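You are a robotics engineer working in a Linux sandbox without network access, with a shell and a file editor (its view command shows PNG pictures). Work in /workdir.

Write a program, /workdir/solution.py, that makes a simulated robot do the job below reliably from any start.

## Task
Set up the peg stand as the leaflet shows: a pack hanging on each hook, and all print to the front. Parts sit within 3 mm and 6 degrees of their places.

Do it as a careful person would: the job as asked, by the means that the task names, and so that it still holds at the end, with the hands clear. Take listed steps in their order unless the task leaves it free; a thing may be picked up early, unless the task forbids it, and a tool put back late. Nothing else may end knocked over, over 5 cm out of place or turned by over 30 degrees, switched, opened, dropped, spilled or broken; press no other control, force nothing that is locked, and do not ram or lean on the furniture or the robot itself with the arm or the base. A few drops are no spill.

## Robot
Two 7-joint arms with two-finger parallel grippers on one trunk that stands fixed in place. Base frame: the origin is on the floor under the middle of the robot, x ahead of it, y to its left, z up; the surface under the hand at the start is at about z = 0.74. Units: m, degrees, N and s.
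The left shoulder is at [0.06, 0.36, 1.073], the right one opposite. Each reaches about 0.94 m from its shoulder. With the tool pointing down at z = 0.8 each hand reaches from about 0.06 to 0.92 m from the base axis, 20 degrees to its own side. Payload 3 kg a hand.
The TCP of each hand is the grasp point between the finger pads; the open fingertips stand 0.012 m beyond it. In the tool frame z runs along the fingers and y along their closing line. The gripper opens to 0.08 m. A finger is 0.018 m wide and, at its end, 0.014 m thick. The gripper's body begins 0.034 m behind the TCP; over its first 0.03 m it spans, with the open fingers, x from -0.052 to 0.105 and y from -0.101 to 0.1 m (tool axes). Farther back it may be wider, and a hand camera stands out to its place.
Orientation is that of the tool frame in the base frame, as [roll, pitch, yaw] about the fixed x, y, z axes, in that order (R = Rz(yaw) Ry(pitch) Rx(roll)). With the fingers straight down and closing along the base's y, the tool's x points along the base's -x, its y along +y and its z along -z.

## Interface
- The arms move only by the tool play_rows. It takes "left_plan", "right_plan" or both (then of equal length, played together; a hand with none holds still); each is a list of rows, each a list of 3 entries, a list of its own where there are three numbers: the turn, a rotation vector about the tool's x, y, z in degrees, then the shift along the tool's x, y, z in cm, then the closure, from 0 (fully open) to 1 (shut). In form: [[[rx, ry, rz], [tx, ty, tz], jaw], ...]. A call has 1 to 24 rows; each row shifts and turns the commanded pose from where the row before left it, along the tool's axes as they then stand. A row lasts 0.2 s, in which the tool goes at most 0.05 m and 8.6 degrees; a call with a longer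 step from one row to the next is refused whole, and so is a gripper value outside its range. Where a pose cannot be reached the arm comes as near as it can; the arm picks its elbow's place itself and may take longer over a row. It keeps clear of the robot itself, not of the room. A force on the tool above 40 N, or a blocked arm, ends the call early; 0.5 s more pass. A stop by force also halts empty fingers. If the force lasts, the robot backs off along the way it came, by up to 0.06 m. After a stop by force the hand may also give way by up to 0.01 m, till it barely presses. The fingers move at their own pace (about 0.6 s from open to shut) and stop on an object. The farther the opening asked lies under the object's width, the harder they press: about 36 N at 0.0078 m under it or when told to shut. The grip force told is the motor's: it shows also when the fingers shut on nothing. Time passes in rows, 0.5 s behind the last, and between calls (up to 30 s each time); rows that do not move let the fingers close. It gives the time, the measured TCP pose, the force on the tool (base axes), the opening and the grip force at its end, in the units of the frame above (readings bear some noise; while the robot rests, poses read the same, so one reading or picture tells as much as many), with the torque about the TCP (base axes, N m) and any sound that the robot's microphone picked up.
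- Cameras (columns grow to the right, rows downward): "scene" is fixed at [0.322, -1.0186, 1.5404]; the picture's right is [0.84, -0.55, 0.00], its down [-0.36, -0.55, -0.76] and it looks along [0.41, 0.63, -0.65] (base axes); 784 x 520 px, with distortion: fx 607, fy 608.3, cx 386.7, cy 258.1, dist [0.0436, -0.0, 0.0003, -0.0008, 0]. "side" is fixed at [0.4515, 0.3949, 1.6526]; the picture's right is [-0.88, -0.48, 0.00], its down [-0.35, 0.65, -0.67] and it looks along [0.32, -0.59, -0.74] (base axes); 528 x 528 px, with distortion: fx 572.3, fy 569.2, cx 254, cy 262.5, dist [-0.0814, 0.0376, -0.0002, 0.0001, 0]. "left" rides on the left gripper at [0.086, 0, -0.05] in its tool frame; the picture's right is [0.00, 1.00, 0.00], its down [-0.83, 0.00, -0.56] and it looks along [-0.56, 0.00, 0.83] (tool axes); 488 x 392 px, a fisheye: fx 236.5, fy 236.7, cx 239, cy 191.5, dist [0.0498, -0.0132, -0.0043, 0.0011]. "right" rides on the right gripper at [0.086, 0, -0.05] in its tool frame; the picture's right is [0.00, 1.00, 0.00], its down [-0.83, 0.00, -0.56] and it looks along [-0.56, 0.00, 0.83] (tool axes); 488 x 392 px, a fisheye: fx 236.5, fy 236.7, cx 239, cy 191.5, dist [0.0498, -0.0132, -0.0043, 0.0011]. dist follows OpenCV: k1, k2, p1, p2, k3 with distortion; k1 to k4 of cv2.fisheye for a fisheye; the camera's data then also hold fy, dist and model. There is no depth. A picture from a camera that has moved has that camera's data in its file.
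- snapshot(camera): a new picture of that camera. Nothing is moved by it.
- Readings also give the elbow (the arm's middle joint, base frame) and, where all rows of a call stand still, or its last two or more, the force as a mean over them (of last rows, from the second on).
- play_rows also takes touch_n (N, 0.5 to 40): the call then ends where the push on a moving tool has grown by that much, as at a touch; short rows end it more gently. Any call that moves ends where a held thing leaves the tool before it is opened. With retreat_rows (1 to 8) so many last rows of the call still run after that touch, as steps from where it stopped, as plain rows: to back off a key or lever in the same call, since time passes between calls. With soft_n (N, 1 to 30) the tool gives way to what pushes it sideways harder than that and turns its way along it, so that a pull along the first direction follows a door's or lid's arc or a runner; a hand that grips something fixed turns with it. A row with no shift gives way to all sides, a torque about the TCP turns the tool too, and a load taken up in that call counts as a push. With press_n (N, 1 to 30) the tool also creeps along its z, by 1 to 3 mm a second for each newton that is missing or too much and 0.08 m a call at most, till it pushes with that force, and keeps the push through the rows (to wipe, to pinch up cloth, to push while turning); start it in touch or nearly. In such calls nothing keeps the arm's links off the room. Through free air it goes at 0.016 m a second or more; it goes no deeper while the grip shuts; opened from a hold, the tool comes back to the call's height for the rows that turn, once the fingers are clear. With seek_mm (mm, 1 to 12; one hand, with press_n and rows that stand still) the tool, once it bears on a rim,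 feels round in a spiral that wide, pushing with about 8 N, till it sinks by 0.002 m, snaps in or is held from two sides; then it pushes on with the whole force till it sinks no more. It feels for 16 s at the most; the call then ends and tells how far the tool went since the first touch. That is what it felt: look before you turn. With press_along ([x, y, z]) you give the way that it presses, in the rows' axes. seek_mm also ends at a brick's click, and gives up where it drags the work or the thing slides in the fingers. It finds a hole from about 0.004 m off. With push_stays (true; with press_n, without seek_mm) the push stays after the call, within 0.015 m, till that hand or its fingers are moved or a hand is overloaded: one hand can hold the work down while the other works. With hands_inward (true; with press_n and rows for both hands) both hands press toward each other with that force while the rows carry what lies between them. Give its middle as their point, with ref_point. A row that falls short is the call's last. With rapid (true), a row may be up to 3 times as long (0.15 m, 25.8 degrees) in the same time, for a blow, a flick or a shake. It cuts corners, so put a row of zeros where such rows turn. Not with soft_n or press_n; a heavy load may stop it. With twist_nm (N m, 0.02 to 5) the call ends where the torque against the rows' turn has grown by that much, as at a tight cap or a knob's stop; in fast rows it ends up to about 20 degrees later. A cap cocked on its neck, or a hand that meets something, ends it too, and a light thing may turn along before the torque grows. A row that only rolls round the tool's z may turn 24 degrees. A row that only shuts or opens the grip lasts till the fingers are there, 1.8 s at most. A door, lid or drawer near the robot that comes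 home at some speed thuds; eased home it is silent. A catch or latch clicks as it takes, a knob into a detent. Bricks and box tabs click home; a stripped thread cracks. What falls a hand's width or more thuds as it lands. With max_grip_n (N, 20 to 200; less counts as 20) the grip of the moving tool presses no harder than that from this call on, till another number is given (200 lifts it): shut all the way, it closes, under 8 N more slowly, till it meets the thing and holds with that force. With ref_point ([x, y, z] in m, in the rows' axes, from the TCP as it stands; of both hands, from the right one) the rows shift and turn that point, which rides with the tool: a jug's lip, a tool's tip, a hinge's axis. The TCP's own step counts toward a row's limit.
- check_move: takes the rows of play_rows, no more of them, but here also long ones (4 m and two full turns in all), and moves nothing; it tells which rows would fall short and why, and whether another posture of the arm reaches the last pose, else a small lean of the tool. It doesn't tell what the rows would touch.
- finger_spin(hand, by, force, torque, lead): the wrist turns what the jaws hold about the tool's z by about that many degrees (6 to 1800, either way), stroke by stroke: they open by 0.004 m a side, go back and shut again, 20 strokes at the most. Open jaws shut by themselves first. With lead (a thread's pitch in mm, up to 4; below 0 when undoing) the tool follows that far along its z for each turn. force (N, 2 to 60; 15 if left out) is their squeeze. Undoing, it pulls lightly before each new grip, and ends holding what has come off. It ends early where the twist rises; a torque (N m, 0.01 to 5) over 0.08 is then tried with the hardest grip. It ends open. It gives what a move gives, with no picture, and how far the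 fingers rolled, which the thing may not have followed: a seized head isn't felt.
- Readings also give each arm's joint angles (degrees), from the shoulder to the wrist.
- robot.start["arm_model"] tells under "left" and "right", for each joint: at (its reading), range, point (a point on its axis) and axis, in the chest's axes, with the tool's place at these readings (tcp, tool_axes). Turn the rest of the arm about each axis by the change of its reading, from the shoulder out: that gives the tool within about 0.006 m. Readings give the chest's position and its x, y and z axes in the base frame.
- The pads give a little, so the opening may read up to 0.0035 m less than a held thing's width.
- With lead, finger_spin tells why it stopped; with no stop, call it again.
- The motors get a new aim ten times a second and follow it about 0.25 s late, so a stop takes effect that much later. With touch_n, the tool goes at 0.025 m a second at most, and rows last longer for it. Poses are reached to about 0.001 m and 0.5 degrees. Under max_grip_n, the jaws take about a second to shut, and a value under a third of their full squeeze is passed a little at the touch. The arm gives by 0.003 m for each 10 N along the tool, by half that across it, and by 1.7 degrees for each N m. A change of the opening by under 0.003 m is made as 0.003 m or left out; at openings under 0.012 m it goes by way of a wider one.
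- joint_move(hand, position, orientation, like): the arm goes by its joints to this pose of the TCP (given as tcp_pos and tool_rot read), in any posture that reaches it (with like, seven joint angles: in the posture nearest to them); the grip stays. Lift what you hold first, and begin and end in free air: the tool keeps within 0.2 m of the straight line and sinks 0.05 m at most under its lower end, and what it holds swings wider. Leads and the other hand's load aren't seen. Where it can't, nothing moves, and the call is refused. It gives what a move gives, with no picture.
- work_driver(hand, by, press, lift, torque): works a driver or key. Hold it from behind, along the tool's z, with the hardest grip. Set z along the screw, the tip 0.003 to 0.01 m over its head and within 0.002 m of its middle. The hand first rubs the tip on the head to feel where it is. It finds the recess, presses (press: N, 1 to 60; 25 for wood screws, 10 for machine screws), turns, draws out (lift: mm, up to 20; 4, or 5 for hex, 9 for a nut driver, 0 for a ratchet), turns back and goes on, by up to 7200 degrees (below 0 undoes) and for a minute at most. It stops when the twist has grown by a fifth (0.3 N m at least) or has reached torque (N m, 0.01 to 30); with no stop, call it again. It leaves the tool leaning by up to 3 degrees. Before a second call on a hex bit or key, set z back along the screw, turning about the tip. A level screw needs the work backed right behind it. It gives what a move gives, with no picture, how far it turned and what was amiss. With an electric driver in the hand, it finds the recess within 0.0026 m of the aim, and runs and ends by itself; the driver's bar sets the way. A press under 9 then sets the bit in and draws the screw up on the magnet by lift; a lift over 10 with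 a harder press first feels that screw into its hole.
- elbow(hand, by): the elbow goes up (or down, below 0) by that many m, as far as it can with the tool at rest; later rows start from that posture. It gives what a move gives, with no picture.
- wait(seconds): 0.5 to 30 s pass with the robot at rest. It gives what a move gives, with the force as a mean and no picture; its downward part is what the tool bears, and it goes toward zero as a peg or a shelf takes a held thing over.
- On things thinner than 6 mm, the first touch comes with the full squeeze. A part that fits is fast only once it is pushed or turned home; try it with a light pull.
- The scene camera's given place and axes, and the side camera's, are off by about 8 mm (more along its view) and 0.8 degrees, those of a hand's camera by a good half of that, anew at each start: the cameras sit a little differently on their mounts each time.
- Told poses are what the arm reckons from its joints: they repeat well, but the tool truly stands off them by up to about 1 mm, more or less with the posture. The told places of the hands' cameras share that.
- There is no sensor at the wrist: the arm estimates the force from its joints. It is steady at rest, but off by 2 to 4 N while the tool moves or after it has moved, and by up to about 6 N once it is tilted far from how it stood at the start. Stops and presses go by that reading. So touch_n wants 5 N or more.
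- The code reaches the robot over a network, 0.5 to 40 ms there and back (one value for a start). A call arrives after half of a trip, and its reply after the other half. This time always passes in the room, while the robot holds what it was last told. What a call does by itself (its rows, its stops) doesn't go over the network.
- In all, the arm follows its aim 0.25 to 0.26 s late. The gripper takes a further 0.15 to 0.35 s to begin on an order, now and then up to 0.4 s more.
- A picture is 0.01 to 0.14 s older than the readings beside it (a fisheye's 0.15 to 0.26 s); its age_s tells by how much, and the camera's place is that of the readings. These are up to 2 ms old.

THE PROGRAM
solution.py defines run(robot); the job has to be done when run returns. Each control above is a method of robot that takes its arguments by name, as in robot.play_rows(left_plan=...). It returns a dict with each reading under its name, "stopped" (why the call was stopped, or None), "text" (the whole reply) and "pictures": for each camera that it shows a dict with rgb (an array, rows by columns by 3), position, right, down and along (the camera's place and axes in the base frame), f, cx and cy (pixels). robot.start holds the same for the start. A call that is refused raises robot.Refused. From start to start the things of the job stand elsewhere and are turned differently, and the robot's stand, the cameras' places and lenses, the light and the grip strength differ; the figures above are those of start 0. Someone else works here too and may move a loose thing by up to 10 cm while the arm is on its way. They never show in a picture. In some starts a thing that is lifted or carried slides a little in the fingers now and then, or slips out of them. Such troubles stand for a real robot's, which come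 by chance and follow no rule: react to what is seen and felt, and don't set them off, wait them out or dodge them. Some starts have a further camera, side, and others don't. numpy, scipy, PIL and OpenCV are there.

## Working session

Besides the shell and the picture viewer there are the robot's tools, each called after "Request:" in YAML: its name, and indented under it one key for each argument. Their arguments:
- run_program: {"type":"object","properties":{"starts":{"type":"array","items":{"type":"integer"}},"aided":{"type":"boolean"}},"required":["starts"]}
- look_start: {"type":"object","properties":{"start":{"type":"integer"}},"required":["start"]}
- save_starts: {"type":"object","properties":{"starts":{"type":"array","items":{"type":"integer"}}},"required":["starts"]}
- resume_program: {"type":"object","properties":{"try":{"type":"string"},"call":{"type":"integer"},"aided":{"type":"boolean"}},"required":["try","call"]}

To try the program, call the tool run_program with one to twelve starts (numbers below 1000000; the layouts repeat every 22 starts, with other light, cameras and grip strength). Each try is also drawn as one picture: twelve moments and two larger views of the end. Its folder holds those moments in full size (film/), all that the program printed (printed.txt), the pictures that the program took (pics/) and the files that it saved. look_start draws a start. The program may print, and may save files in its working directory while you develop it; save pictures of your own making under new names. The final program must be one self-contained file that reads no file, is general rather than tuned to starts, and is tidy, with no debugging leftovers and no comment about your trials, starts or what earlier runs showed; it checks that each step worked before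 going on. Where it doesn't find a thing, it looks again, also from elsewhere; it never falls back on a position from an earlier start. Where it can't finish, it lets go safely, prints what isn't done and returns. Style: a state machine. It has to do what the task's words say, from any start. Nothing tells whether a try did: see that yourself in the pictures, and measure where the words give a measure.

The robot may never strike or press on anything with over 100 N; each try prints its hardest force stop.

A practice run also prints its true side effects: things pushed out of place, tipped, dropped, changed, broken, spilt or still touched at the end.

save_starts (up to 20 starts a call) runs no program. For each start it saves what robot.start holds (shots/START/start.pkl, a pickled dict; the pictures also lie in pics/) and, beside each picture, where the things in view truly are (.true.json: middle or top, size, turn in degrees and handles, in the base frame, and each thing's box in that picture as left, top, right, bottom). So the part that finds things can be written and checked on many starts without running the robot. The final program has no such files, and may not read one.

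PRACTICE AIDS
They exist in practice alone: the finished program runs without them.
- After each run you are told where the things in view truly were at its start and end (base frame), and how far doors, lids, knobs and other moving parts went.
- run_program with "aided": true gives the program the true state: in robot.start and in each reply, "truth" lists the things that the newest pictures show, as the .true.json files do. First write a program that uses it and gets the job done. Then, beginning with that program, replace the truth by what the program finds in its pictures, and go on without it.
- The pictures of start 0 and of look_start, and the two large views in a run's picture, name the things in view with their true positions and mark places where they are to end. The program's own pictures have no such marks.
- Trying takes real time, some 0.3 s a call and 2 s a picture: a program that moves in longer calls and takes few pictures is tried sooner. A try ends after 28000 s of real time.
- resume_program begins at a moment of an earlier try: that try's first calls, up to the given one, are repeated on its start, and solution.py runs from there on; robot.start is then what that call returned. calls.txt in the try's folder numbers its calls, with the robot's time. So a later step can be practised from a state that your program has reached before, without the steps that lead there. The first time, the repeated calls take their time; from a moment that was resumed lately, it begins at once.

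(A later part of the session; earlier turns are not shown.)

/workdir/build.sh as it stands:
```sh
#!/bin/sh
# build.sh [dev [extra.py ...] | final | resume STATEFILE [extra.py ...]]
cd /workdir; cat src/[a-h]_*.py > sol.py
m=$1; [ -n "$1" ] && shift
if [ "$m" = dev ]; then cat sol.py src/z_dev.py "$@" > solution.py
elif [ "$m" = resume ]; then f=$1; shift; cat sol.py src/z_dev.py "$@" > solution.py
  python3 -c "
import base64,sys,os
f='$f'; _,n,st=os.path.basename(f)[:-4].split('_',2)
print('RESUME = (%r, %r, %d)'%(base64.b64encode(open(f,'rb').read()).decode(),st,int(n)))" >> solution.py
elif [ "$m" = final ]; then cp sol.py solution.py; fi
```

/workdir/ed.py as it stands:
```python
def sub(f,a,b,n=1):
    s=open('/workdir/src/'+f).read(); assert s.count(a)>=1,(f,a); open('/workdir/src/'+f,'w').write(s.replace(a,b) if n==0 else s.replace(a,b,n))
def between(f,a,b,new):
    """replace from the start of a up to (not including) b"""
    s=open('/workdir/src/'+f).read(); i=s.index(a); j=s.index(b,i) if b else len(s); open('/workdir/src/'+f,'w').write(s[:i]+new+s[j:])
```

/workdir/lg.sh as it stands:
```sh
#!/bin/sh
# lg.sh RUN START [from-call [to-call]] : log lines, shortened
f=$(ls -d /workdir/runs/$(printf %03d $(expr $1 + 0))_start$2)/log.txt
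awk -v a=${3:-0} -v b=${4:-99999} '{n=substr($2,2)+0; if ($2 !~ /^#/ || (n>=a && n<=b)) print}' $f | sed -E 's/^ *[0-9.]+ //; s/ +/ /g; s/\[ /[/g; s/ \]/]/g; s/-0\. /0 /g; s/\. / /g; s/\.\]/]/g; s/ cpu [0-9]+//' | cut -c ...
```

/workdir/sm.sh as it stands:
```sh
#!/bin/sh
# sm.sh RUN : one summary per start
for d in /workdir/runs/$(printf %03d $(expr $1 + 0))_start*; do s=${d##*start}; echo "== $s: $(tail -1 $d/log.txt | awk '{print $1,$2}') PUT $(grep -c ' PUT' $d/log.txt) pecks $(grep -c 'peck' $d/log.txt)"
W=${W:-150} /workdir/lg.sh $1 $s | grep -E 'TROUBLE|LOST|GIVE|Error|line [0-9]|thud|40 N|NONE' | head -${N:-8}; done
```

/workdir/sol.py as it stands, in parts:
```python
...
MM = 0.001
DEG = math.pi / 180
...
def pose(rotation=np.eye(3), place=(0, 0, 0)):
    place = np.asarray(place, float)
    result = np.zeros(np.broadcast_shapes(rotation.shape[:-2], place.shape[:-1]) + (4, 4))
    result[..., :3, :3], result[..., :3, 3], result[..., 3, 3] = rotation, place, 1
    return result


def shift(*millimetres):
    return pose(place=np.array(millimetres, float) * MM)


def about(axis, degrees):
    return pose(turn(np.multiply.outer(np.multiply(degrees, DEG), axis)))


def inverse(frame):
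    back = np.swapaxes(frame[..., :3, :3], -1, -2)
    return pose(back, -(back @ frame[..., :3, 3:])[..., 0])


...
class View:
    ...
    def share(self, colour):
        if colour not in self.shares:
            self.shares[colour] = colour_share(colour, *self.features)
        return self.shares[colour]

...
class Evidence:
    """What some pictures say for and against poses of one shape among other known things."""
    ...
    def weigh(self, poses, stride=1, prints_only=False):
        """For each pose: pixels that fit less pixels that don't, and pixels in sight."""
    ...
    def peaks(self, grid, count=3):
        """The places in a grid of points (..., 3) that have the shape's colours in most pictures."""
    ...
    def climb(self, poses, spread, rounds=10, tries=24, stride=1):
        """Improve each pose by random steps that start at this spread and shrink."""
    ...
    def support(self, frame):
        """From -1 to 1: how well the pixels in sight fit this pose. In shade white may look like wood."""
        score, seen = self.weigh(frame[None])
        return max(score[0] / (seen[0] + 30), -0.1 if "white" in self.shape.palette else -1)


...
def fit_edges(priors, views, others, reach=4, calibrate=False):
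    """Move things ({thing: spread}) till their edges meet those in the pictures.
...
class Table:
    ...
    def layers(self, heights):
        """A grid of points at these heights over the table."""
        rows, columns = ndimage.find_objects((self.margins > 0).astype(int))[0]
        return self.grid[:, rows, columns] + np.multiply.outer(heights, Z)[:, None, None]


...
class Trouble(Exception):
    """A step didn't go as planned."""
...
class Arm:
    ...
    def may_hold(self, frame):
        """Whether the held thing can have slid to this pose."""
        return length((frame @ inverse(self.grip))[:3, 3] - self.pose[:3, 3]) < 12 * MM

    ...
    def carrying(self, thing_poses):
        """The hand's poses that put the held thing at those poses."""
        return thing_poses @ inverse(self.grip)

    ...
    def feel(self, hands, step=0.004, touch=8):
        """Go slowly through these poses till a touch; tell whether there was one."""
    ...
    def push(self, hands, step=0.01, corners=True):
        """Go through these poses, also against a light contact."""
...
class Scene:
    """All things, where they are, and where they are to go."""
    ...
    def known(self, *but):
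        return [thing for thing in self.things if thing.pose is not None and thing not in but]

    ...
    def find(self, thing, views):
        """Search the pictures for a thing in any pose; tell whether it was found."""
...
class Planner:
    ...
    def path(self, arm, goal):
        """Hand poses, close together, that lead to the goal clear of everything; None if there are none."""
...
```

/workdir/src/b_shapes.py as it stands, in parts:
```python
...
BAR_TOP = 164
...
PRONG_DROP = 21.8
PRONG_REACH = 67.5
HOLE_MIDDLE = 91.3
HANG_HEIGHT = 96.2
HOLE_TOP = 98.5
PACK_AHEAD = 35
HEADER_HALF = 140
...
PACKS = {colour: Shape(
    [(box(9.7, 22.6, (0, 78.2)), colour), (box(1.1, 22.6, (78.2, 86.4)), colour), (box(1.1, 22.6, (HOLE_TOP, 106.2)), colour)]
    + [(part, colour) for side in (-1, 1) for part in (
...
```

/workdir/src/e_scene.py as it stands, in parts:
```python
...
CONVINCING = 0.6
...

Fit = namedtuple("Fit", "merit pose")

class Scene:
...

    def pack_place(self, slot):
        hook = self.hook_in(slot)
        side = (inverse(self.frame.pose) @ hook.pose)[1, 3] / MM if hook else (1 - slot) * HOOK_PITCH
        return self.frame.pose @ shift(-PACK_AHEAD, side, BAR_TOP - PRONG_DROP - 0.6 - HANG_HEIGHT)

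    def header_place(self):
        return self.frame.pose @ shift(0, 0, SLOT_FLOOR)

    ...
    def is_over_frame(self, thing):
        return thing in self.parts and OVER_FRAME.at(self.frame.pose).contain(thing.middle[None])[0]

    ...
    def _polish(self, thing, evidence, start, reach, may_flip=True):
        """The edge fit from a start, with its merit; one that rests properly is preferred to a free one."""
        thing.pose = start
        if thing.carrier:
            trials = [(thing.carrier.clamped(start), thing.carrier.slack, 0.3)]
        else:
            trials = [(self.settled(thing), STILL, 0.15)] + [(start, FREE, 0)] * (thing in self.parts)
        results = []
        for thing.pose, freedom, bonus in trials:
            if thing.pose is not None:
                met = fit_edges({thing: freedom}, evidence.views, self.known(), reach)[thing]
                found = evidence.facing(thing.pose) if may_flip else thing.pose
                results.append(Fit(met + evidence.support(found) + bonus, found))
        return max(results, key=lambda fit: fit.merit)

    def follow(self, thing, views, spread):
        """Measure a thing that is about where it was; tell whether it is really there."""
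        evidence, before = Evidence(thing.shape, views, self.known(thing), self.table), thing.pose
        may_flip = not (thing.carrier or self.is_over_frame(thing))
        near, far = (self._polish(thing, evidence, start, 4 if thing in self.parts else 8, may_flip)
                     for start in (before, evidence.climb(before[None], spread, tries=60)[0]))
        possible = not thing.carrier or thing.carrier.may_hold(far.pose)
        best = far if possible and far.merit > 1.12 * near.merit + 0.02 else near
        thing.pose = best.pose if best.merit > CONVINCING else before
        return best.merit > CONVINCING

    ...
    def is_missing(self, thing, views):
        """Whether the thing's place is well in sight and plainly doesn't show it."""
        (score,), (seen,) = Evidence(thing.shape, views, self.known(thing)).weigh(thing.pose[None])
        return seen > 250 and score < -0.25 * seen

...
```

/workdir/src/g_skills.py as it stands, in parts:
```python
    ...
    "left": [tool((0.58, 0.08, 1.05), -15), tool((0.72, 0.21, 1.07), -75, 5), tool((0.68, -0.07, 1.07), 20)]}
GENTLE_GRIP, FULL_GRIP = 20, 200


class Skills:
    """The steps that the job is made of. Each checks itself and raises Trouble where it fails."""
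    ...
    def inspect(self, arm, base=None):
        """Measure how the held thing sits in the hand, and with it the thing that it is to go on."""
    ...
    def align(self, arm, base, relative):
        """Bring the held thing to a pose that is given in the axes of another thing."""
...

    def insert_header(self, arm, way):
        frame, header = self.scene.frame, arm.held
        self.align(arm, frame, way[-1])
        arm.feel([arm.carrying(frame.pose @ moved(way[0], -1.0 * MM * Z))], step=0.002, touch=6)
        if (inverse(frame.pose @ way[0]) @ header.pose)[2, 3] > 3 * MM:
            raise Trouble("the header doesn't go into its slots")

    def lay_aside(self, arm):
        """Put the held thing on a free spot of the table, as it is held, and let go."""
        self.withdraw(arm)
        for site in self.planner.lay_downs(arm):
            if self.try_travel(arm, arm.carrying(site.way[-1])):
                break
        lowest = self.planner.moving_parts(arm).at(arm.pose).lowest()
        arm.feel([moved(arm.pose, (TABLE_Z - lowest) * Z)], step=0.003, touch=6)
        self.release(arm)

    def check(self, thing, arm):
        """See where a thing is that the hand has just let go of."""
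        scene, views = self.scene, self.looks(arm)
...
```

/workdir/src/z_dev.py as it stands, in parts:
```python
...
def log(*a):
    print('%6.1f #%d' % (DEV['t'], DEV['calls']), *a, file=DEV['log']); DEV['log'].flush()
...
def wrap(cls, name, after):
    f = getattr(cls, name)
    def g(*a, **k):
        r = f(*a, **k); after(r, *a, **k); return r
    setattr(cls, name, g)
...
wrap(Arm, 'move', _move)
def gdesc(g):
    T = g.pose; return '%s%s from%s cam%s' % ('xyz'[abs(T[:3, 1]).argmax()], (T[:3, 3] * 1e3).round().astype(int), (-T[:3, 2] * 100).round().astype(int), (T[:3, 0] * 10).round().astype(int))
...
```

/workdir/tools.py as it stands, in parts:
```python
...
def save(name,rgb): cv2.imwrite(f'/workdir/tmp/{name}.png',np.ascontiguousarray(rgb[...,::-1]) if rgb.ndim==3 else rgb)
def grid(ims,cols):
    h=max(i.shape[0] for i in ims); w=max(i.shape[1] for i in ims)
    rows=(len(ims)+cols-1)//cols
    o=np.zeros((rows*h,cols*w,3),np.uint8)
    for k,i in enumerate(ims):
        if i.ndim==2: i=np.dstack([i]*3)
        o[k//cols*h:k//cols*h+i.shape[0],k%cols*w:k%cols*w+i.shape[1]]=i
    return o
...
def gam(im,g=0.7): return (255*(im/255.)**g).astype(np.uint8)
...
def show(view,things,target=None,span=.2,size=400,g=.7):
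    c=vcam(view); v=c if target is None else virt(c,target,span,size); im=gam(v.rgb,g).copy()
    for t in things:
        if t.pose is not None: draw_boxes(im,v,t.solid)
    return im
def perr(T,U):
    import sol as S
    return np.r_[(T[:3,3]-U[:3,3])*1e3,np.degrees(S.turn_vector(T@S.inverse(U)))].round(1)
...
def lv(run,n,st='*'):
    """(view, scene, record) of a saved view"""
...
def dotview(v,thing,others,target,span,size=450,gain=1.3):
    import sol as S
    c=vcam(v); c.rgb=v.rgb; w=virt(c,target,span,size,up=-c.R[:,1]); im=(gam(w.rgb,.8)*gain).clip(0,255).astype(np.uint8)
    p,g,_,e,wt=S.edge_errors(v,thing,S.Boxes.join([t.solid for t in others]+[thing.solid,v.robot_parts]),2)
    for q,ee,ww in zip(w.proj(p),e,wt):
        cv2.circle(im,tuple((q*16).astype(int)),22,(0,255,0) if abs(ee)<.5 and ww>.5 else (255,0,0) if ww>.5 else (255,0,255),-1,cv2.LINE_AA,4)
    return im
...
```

```bash
cd /workdir && cat > tmp/a.py <<'EOF'
import sys; sys.path.insert(0,'/workdir')
from tools import *
import sol as S
v,sc,d=lv(15,70,'10'); h=sc.header
a=dotview(v,h,sc.known(h),h.pose[:3,3]+[0,0.06,.03],.2,500)
ev=S.Evidence(h.shape,[v],sc.known(h),sc.table)
for dy in (-14,-10,-6,-3,0,3,6):
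    P=h.pose@S.shift(0,dy,0); s,n=ev.weigh(P[None]); b=h.pose; h.pose=P; m=S.fit_edges({h:S.STILL},[v],sc.known(),4)[h]; print(dy,s,n,round(m,2),perr(h.pose,b)); h.pose=b
v2,sc2,d2=lv(14,66,'10')
ims=[a,gam(v.rgb)]
for k in sc2.hooks:
    s,n=S.Evidence(k.shape,[v2],sc2.known(k)).weigh(k.pose[None]); print(k.pose[:3,3],s,n)
ims.append(show(v2,sc2.hooks,sc2.hooks[1].pose[:3,3],.3,500)); ims.append(gam(v2.rgb))
save('a',grid(ims,2))
EOF
python3 tmp/a.py
```

```text
-14 [832.36] [893.41] 0.94 [-0.3 -2.8 -0.  -0.1 -0.  -0.1]
-10 [800.56] [926.9] 0.95 [-0.2 -2.7  0.  -0.1 -0.1 -0.1]
-6 [705.78] [961.77] 0.92 [-0.5 -2.5  0.  -0.1  0.1 -0.1]
-3 [584.] [988.94] 0.92 [-0.5 -2.5  0.  -0.   0.1 -0.1]
0 [581.65] [1017.11] 0.93 [-0.4 -2.3  0.1 -0.   0.1 -0.1]
3 [572.82] [1045.87] 0.91 [-0.4  1.   0.1  0.   0.1 -0.1]
6 [663.83] [1076.02] 0.89 [-0.3  6.7  0.1  0.1  0.1 -0. ]
[ 0.8  -0.34  0.91] [12273.89] [14418.81]
[ 0.8  -0.25  0.91] [-306.67] [1113.55]
[ 0.8  -0.17  0.91] [0.] [0.]
```

View /workdir/tmp/a.png

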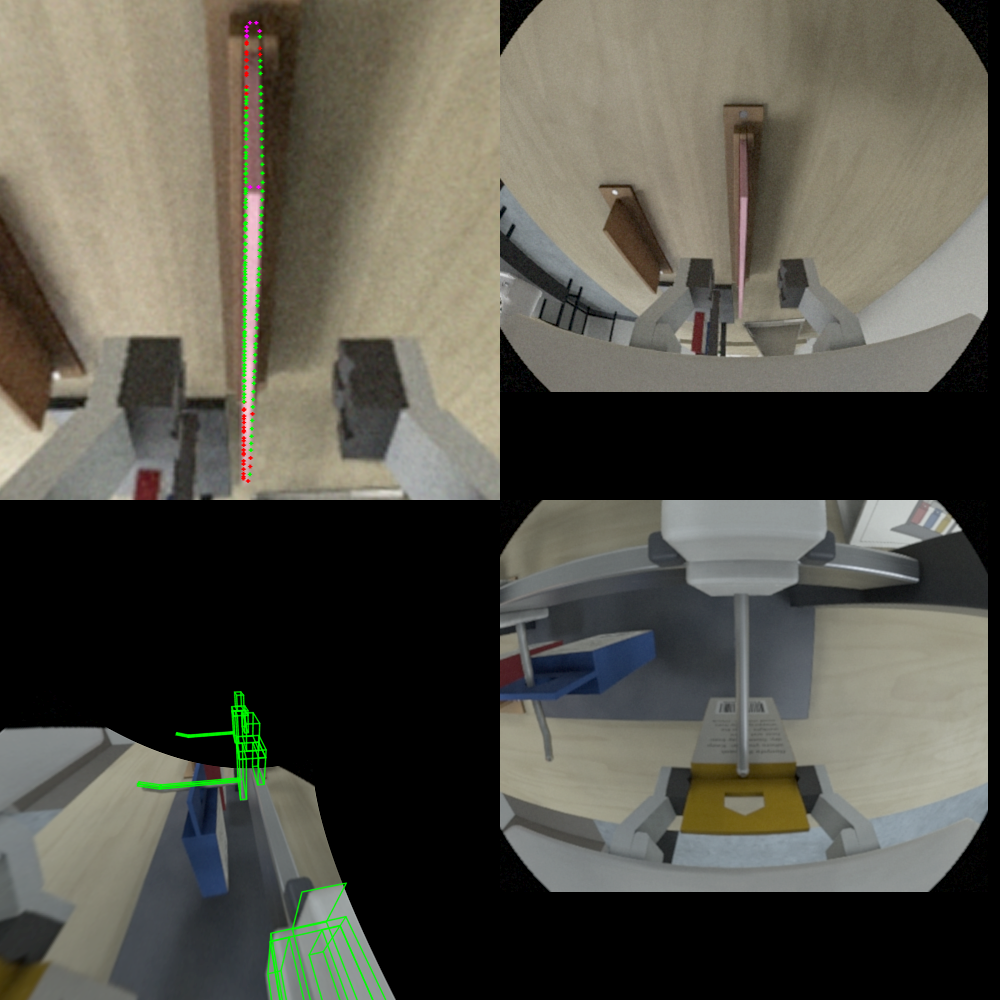

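```bash
cd /workdir && cat > tmp/e.py <<'EOF'
import sys; sys.path.insert(0,'/workdir')
from ed import *
sub('e_scene.py','Fit = namedtuple("Fit", "merit pose")','Fit = namedtuple("Fit", "merit pose edges_met", defaults=[0])')
sub('e_scene.py','results.append(Fit(met + evidence.support(found) + bonus, found))','results.append(Fit(met + evidence.support(found) + bonus, found, met))')
between('e_scene.py','        may_flip = not (thing.carrier','        thing.pose = best.pose if best.merit > CONVINCING else before','''        options = 4 if thing in self.parts else 8, not (thing.carrier or self.is_over_frame(thing))
        best = self._polish(thing, evidence, before, *options)
        if best.edges_met < 0.8:
            far = self._polish(thing, evidence, evidence.climb(before[None], spread, tries=60)[0], *options)
            if far.merit > 1.12 * best.merit + 0.02 and (not thing.carrier or thing.carrier.may_hold(far.pose)):
                best = far
''')
sub('e_scene.py','score < -0.25 * seen','score < -0.5 * seen')
sub('e_scene.py','''    def pack_place(self, slot):
''','''    def pack_place(self, slot):
        """A pack hangs square to its prong, which sags a little."""
''')
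sub('e_scene.py','''        return self.frame.pose @ shift(-PACK_AHEAD, side, BAR_TOP - PRONG_DROP - 0.6 - HANG_HEIGHT)
''','''        middle = shift(-PACK_AHEAD, side, BAR_TOP - PRONG_DROP - 0.6 - HANG_HEIGHT + PACK_HEIGHT / 2)
        return self.frame.pose @ middle @ about(Y, -PRONG_SAG) @ shift(0, 0, -PACK_HEIGHT / 2)
''')
sub('b_shapes.py','PRONG_REACH = 67.5\n','PRONG_REACH = 67.5\nPRONG_SAG = 1.2\nPACK_HEIGHT = 106.2\n')
sub('b_shapes.py','(HOLE_TOP, 106.2)','(HOLE_TOP, PACK_HEIGHT)')
between('g_skills.py','    def insert_header(self','    def lay_aside','''    def insert_header(self, arm, way):
        """Come down on the posts. Where an end stays on its rim, ease off and try a little to the side."""
        frame, header, seat = self.scene.frame, arm.held, way[0]
        self.align(arm, frame, way[-1])
        for back, left in HEADER_SIDESTEPS:
            now = inverse(frame.pose @ seat) @ header.pose
            height, slope = now[2, 3] / MM, now[2, 1]
            higher_end = height + HEADER_HALF * abs(slope)
            if higher_end < 2.5:
                return
            if abs(slope) > 0.8 * DEG:
                left = -0.4 * np.sign(slope)
            aim = frame.pose @ seat @ shift(back * (higher_end > 11), left, 0)
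            arm.push([arm.carrying(aim @ shift(0, 0, min(height + 2, 20)) @ about(X, slope / DEG))], step=0.003)
            arm.feel([arm.carrying(aim @ shift(0, 0, -1.5))], step=0.0015, touch=6)
            self.inspect(arm, frame)
        raise Trouble("the header doesn't go into its slots")

''')
sub('g_skills.py','GENTLE_GRIP, FULL_GRIP = 20, 200\n','''GENTLE_GRIP, FULL_GRIP = 20, 200
HEADER_SIDESTEPS = [(0, 0), (0.4, 0), (-0.4, 0), (0, 0.6), (0, -0.6), (0.8, 0.3), (-0.8, -0.3), (0.4, -0.9), (-0.4, 0.9),
                    (1.3, 0), (-1.3, 0), (0, 0)]
''')
sub('z_dev.py',"def gdesc(g):","""def _ins(r, s, arm, base=None):
    if arm.held is s.scene.header and base: log('   header in seat', perr(arm.held.pose, s.scene.header_place()))
wrap(Skills, 'inspect', _ins)
def gdesc(g):""")
EOF
python3 tmp/e.py && ./build.sh dev && python3 -c "import solution"
```

```text
(no output)
```

Request:
run_program:
  starts: [0,1,2,3]
  aided: true

```text
start 0: the program ran to its end; ended at 313 s after 208 calls; force stops 0; side effects: none; picture: runs/016_start0/film.png
truly, at the start (base frame, m): display hook middle [0.68, 0.065, 0.785], turned -90.0 degrees; pack of hair pins middle [0.715, -0.726, 0.793], turned 155.0 degrees; display hook middle [0.68, 0.0, 0.785], turned -90.0 degrees; pack of hair ties middle [0.612, -0.349, 0.793], turned 72.0 degrees; display hook middle [0.68, -0.065, 0.785], turned -90.0 degrees; pack of hair clips middle [0.688, -0.574, 0.793], turned 31.0 degrees; header board middle [0.845, 0.03, 0.781], turned -90.0 degrees; peg stand frame middle [0.76, -0.3, 0.848], turned -90.0 degrees
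truly, at the end (base frame, m): display hook middle [0.733, -0.154, 0.756], turned -101.0 degrees; pack of hair pins middle [0.715, -0.726, 0.793], turned 155.0 degrees; display hook middle [0.77, -0.3, 0.9], turned -90.0 degrees; pack of hair ties middle [0.612, -0.349, 0.793], turned 72.0 degrees; display hook middle [0.77, -0.384, 0.9], turned -90.0 degrees; pack of hair clips middle [0.688, -0.574, 0.793], turned 31.0 degrees; header board middle [0.845, 0.03, 0.781], turned -90.0 degrees
PUT: the hook slipped out of the fingers
PLAN: there is no way to put the hook in its place
PLAN: there is no way to put the hook in its place
PLAN: there is no way to put the hook in its place
PLAN: there is no way to put the hook in its place
PLAN: there is no way to put the hook in its place
PLAN: there is no way to put the hook in its place
PLAN: there is no way to put the hook in its place
PLAN: there is no way to put the hook in its place
PLAN: there is no way to put the hook in its place
PLAN: there is no way to put the hook in its place
PLAN: there is no way to put the hook in its place
PLAN: there is no way to put the hook in its place
Not in place: hook, red pack, blue pack, yellow pack, header

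start 1: the program ran to its end; ended at 532 s after 362 calls; force stops 0; side effects: none; picture: runs/016_start1/film.png
truly, at the start (base frame, m): display hook middle [0.68, 0.215, 0.785], turned -90.0 degrees; pack of hair pins middle [0.662, -0.374, 0.793], turned 126.0 degrees; display hook middle [0.68, 0.15, 0.785], turned -90.0 degrees; pack of hair ties middle [0.639, -0.136, 0.793], turned -110.0 degrees; display hook middle [0.68, 0.085, 0.785], turned -90.0 degrees; pack of hair clips middle [0.812, -0.442, 0.793], turned 36.0 degrees; header board middle [0.845, 0.18, 0.781], turned -90.0 degrees; peg stand frame middle [0.76, -0.15, 0.848], turned -90.0 degrees
truly, at the end (base frame, m): display hook middle [0.77, -0.065, 0.899], turned -90.0 degrees; pack of hair pins middle [0.765, -0.065, 0.839], turned -90.0 degrees; display hook middle [0.77, -0.15, 0.899], turned -90.0 degrees; pack of hair ties middle [0.765, -0.15, 0.839], turned -90.0 degrees; display hook middle [0.77, -0.234, 0.899], turned -90.0 degrees; pack of hair clips middle [0.766, -0.234, 0.839], turned -90.0 degrees; header board middle [0.8, -0.15, 0.975], turned -90.0 degrees
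The stand is set up.

start 2: the program ran to its end; ended at 567 s after 369 calls; force stops 0; side effects: none; picture: runs/016_start2/film.png
truly, at the start (base frame, m): display hook middle [0.68, 0.065, 0.785], turned -90.0 degrees; pack of hair pins middle [0.65, -0.561, 0.793], turned 9.0 degrees; display hook middle [0.68, 0.0, 0.785], turned -90.0 degrees; pack of hair ties middle [0.565, -0.737, 0.793], turned -123.0 degrees; display hook middle [0.68, -0.065, 0.785], turned -90.0 degrees; pack of hair clips middle [0.654, -0.625, 0.793], turned -23.0 degrees; header board middle [0.845, 0.03, 0.781], turned -90.0 degrees; peg stand frame middle [0.76, -0.3, 0.848], turned -90.0 degrees
truly, at the end (base frame, m): display hook middle [0.77, -0.215, 0.899], turned -90.0 degrees; pack of hair pins middle [0.765, -0.215, 0.839], turned -90.0 degrees; display hook middle [0.77, -0.3, 0.899], turned -90.0 degrees; pack of hair ties middle [0.765, -0.301, 0.839], turned -90.0 degrees; display hook middle [0.77, -0.385, 0.899], turned -90.0 degrees; pack of hair clips middle [0.765, -0.385, 0.839], turned -90.0 degrees; header board middle [0.8, -0.3, 0.975], turned -90.0 degrees
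PUT: the blue pack can't be made out in the hand
PICK: the hook has moved
The stand is set up.

start 3: the program ran to its end; ended at 550 s after 372 calls; force stops 0; side effects: none; picture: runs/016_start3/film.png
truly, at the start (base frame, m): display hook middle [0.68, 0.115, 0.785], turned -90.0 degrees; pack of hair pins middle [0.646, -0.611, 0.793], turned 96.0 degrees; display hook middle [0.68, 0.05, 0.785], turned -90.0 degrees; pack of hair ties middle [0.71, -0.507, 0.793], turned -129.0 degrees; display hook middle [0.68, -0.015, 0.785], turned -90.0 degrees; pack of hair clips middle [0.587, -0.475, 0.793], turned -23.0 degrees; header board middle [0.845, 0.08, 0.781], turned -90.0 degrees; peg stand frame middle [0.76, -0.25, 0.848], turned -90.0 degrees
truly, at the end (base frame, m): display hook middle [0.77, -0.166, 0.899], turned -90.0 degrees; pack of hair pins middle [0.764, -0.166, 0.839], turned -90.0 degrees; display hook middle [0.772, -0.239, 0.764], turned 161.0 degrees; pack of hair ties middle [0.765, -0.25, 0.839], turned -90.0 degrees; display hook middle [0.77, -0.25, 0.899], turned -90.0 degrees; pack of hair clips middle [0.587, -0.475, 0.793], turned -23.0 degrees; header board middle [0.845, 0.08, 0.781], turned -90.0 degrees
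PUT: the hook slipped out of the fingers
PUT: the hook slipped out of the fingers
PUT: something has been moved
PUT: the blue pack can't be made out in the hand
SURVEY: the right arm fell short of a pose
Not in place: hook, yellow pack, header
```

```bash
cd /workdir && N=12 ./sm.sh 16 | grep -v 'no way\|NONE'; for s in 1 2; do ./lg.sh 16 $s | grep 'header in seat'; done; W=200 ./lg.sh 16 0 115 160 | head -40
```

```text
== 0: 312.7 #208 PUT 3 pecks 0
#132 LOST hook (0.7262 -0.1761 0.9454)[-0.2 0.5 -0.3]
#132 TROUBLE the hook slipped out of the fingers
== 1: 532.1 #362 PUT 7 pecks 0
== 2: 567.4 #369 PUT 9 pecks 0
#227 TROUBLE the blue pack can't be made out in the hand
#251 TROUBLE the hook has moved
== 3: 550.4 #372 PUT 8 pecks 0
#82 LOST hook (0.7340 -0.2336 0.9462)[0 -0.2 -0.3]
#82 TROUBLE the hook slipped out of the fingers
#130 LOST hook (0.7999 -0.2507 0.9273)[0.1 -0.3 -0.2]
#130 TROUBLE the hook slipped out of the fingers
#239 LOST hook (0.7999 -0.3369 0.9064)[-0.7 -0.7 0.2]
#239 TROUBLE something has been moved
#261 TROUBLE the blue pack can't be made out in the hand
#345 TROUBLE the right arm fell short of a pose
#371 GIVE_UP ('hook', 2)
#341 header in seat [0.3 1.7 20.7 0.9 0.1 0.5]
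#348 header in seat [0.2 0.8 -0.1 0 0 -0.1]
#348 header in seat [-0.3 1.1 22.3 0.4 -0.3 0.3]
#355 header in seat [-0.1 -0.7 1.2 -0.2 0.2 -0]
#115 follow hook [32, 33] True [1.25, 1.08] moved [0.2 -0.2 -0.3 0.3 0.4 -0.1] ERR [0.5 -0.9 1.1] yaw -0.6 tilt 0.8/0
#115 measure hook [32, 33] met 0.76 moved [0.2 0 -0.5 0 0.2 -0.1] ERR [0.7 -0.9 0.7] yaw -0.6 tilt 0.9/0
#115 measure frame [32, 33] met 0.73 moved [0 0 -0.2 0 0 -0] ERR [0.7 -0.9 -0.3] yaw -0.2 tilt 0.1/0
#115 CHOOSE ('hook', 1)
#115 PLAN ('hook', 0)
#115 route origin lean0 right x[0 2 21] from[0 -50 87] cam[0 9 5] | bar lean0 right 
#115 PICK ('hook', 0)
#116 move left 20 (0.4200 0.3300 1.1000)[180 0 180] [-0.9 0.1 1.7 -0.2 0 -0.1] q [13 -35 -8 148 -5 68 9]
#120 follow hook [34] True [1.49, 1.59] moved [0 -0.7 0.1 -0.3 0.2 -0.3] ERR [0.1 -0.8 -0] yaw -1.3 tilt 0.3/1
#124 follow hook [35, 34] True [1.29, 1.39] moved [0.3 0.6 0.3 0.4 -0.1 0.2] ERR [0.4 -0.3 0.2] yaw -1.1 tilt 0.2/1
#128 follow hook [36, 35, 34] True [0.78, 0.84] moved [0 0.2 0.1 0.3 0 0.3] ERR [0.4 -0.1 0.4] yaw -0.8 tilt 0.4/1
#130 jaws right 0 {'max_grip_n': 200} -> 0.0065 F [0.7 1.4 2.7]
#131 PLAN ('hook', 0)
#131 route bar lean0 right 
#131 PUT ('hook', 0)
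#132 STOP right stopped in row 14 (right hand): the held thing left the tool; the commanded pose is now the measured one F [1.6, 1.0, 1.9] ['heard: thud']
#132 LOST hook (0.7262 -0.1761 0.9454)[-0.2 0.5 -0.3]
#132 TROUBLE the hook slipped out of the fingers
#132 RECOVER ('hook', 0)
#132 CHOOSE ('hook', 0)
#132 SEARCH ('hook', 0)
#141 find hook [37, 38, 39] [1.05, 0.33, 0.3, 0.42] (0.7425 -0.1258 0.7524)[91 10.5 78.2] ERR [-1.5 0.4 1.9] yaw 89.2 tilt 90.9/90
#141 CHOOSE ('hook', 0)
#141 PLAN ('hook', 0)
#141 route NONE
#141 TROUBLE there is no way to put the hook in its place
#141 RECOVER ('hook', 0)
#147 follow hook [40, 41] True [0.8, 0.78] moved [0.7 -0.1 -1.3 0.4 -0.5 0.2] ERR [-0.7 0.3 0.3] yaw 89.3 tilt 90.5/90
#147 measure hook [40, 41] met 0.73 moved [0.6 0.4 -0.4 0.3 -0.1 0.2] ERR [-0.1 0.6 -0.3] yaw 89.4 tilt 90.4/90
#147 measure frame [40, 41] met 0.63 moved [0.2 -0.2 0.2 0 -0.1 0] ERR [0.4 -0.4 -0.1] yaw -0.1 tilt 0.2/0
#147 CHOOSE ('hook', 0)
#147 PLAN ('hook', 0)
#147 route NONE
#147 TROUBLE there is no way to put the hook in its place
#147 RECOVER ('hook', 0)
#153 follow hook [42, 43] True [0.73, 0.73] moved [-0.6 -0.6 0.4 -0.7 0.1 -0.3] ERR [-0.8 0.1 0.5] yaw 89.2 tilt 90.4/90
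#153 measure hook [42, 43] met 0.75 moved [0.3 0.1 -0.1 -0.1 0 0.1] ERR [-0.5 0.2 0.4] yaw 89.3 tilt 90.4/90
#153 measure frame [42, 43] met 0.70 moved [0.1 0 0.2 0 -0.1 0] ERR [0.5 -0.2 -0.1] yaw -0.1 tilt 0.2/0
#153 CHOOSE ('hook', 0)
#153 PLAN ('hook', 0)
```

```bash
cd /workdir && W=210 ./lg.sh 16 3 82 262 | grep -v 'measure\|CHOOSE\|PLAN\|jaws\|follow.*True' | head -60
```

```text
#82 LOST hook (0.7340 -0.2336 0.9462)[0 -0.2 -0.3]
#82 TROUBLE the hook slipped out of the fingers
#82 RECOVER ('hook', 1)
#82 SEARCH ('hook', 1)
#91 find hook [22, 23, 24] [0.84, 0.59, 0.64, 0.77] (0.7997 -0.3351 0.9063)[-0.6 0.5 0.2] ERR [-0.4 -1.2 1.5] yaw 0.2 tilt 0.8/0
#91 route origin lean0 right x[0 -4 21] from[0 34 94] cam[0 -9 3] | bar lean0 right 
#91 PICK ('hook', 1)
#106 route bar lean0 right 
#106 PUT ('hook', 1)
#121 feel right True left [0.5 -1.6 12.5 -0.1 -0.1 -0.1] F [3.7 -1.8 0]
#126 feel right True left [0.1 1.4 14.1 0.1 0.2 -0.1] F [1.7 0.1 0.2]
#130 LOST hook (0.7999 -0.2507 0.9273)[0.1 -0.3 -0.2]
#130 TROUBLE the hook slipped out of the fingers
#130 RECOVER ('hook', 1)
#130 SEARCH ('hook', 1)
#140 find hook [34, 35, 36] [1.39] (0.7999 -0.2499 0.9057)[1.1 -1.8 0.6] ERR [0.1 -0.1 -0.2] yaw -0.4 tilt 2.1/1
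#140 route origin lean0 right x[0 2 21] from[0 -50 87] cam[0 9 5] | bar lean0 right 
#140 PICK ('hook', 0)
#155 route bar lean0 right 
#155 PUT ('hook', 0)
#179 feel right False left [0.4 -0.3 3.9 -0.1 0.1 0.3] F [-2.5 -1 6.6]
#185 CHECK ('hook', 0)
#189 route origin lean0 right y[-5 0 82] from[-26 0 97] cam[10 0 3] | prong lean0 right 
#189 PICK ('red pack', 0)
#205 route prong lean0 right 
#205 PUT ('red pack', 0)
#219 CHECK ('red pack', 0)
#221 route origin lean0 right y[-5 0 82] from[-26 0 97] cam[10 0 3] | prong lean0 right 
#221 PICK ('blue pack', 1)
#236 route prong lean0 right 
#236 PUT ('blue pack', 1)
#239 follow hook [62] False [0.01, 0.0] moved [0 0 0 0 0 0] ERR [0 -87.1 1] yaw -0.8 tilt 1.0/1
#239 LOST hook (0.7999 -0.3369 0.9064)[-0.7 -0.7 0.2]
#239 TROUBLE something has been moved
#239 RECOVER ('blue pack', 1)
#242 SEARCH ('blue pack', 1)
#242 SEARCH ('blue pack', 1)
#251 find hook [64, 65, 66] [0.39, 0.42, 0.52, 0.62, 0.6, 0.42] None 
#251 route prong lean0 right 
#251 PUT ('blue pack', 1)
#261 follow blue pack [69] False [0.45, 0.45] moved [0 0 0 0 0 0] ERR [-0.1 -0.5 0.9] yaw -0.2 tilt 1.3/1
#261 follow blue pack [69] False [0.45, 0.45] moved [0 0 0 0 0 0] ERR [-0.1 -0.5 0.9] yaw -0.2 tilt 1.3/1
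#261 TROUBLE the blue pack can't be made out in the hand
#261 RECOVER ('blue pack', 1)
```

```bash
cd /workdir && cat > tmp/a.py <<'EOF'
import sys; sys.path.insert(0,'/workdir')
from tools import *
import sol as S
ims=[]
for n in (22,23,24):
    v,sc,d=lv(16,n,'3'); ims.append(gam(v.rgb)[:,44:444])
for n in (22,23,24):
    v,sc,d=lv(16,n,'3'); ims.append(show(v,[],np.array([.772,-.239,.764]),.14,400))
v,sc,d=lv(16,69,'3'); ims.append(gam(v.rgb)[:,44:444]); ims.append(show(v,[sc.packs[1]])[:,44:444])
v,sc,d=lv(16,38,'0'); ims.append(show(v,[],np.array([.733,-.154,.756]),.2,400))
print([ (t['name'],t['centre'],t['yaw'],t.get('tilt')) for t in lv(16,24,'3')[2]['truth'] if 'hook' in t['name']])
save('a',grid(ims,3))
EOF
python3 tmp/a.py
```

```text
[('display hook', [0.68, 0.115, 0.785], -90.0, 1), ('display hook', [0.772, -0.239, 0.764], 159.0, 90), ('display hook', [0.77, -0.334, 0.9], -90.0, 0)]
```

View /workdir/tmp/a.png

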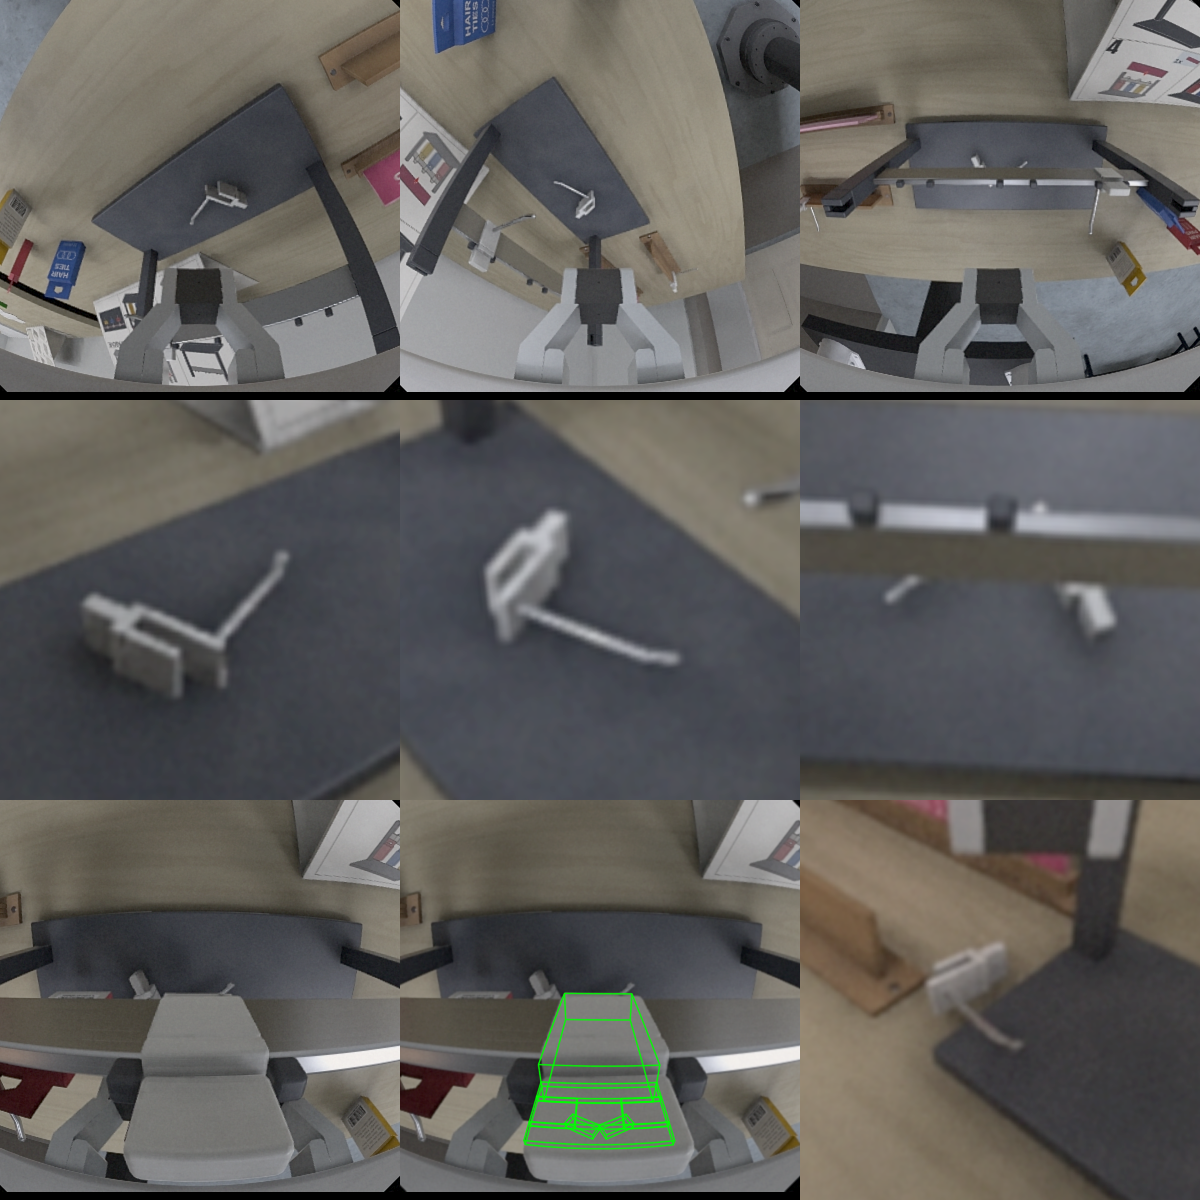

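```bash
cd /workdir && cat > tmp/a.py <<'EOF'
import sys; sys.path.insert(0,'/workdir')
from tools import *
import sol as S, time
for ns in ((22,23,24),(64,65,66)):
    L=[lv(16,n,'3') for n in ns]; vs=[l[0] for l in L]; sc=L[-1][1]
    h=[k for k in sc.hooks if k.pose is None][0]
    p0=S.Scene._polish
    def pol(s,t,ev,start,*a):
        r=p0(s,t,ev,start,*a); print(np.round(r.merit,2),np.round(r.edges_met,2),ev.weigh(r.pose[None]),(r.pose@S.shift(-30,0,-5))[:3,3]*1e3,r.pose[2,:3]); return r
    S.Scene._polish=pol
    ev=S.Evidence(h.shape,vs,sc.known(h),sc.table); print(ev.peaks(sc.table.layers(np.array([0.008, 0.025, 0.045, 0.07, 0.11, 0.16])))*1e3)
    t=time.time(); sc.find(h,vs); print(time.time()-t); S.Scene._polish=p0
v=vs[0]; v=lv(16,22,'3')[0]
save('a',grid([gam(v.rgb),(v.share('white')*255).astype(np.uint8),(v.share('label')*255).astype(np.uint8),(v.share('dark')*255).astype(np.uint8)],2))
EOF
python3 tmp/a.py; W=200 ./lg.sh 16 3 340 346
```

```text
[[ 785. -190.  900.]
 [ 875.  360.  748.]
 [ 860.  310.  765.]]
0.84 0.72 (array([177.52]), array([1428.63])) [ 769.61 -335.22  901.54] [-0.01 -0.01  1.  ]
0.59 0.2 (array([27.8]), array([40.31])) [848.08 295.63 782.47] [-0.55 -0.73  0.42]
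0.64 0.27 (array([32.09]), array([56.07])) [863.39 336.33 760.62] [0.29 0.85 0.44]
0.77 0.41 (array([23.17]), array([33.99])) [850.86 315.97 776.58] [-0.48 -0.8   0.36]
0.9487884044647217
[[ 760. -225.  765.]
 [ 690. -130.  850.]
 [ 745. -375.  765.]]
0.39 0.26 (array([270.79]), array([1994.25])) [ 762.09 -185.05  909.24] [-0.11  0.09  0.99]
0.42 0.27 (array([271.44]), array([1774.61])) [ 762.9  -191.65  901.94] [ 0.09 -0.1   0.99]
0.52 0.35 (array([279.91]), array([1654.14])) [ 748.96 -237.71  902.27] [0.06 0.09 0.99]
0.62 0.46 (array([119.22]), array([706.58])) [ 751.17 -215.16  742.89] [ 0.92 -0.07  0.39]
0.6 0.42 (array([84.01]), array([449.99])) [ 756.04 -206.89  741.01] [ 0.75 -0.06 -0.66]
0.42 0.36 (array([52.45]), array([753.35])) [ 765.28 -206.05  763.74] [-0.4  -0.63 -0.66]
1.1952993869781494
#345 TROUBLE the right arm fell short of a pose
#345 RECOVER ('hook', 2)
#345 CHOOSE ('hook', 2)
#345 SEARCH ('hook', 2)
#345 SURVEY ('hook', 2)
```

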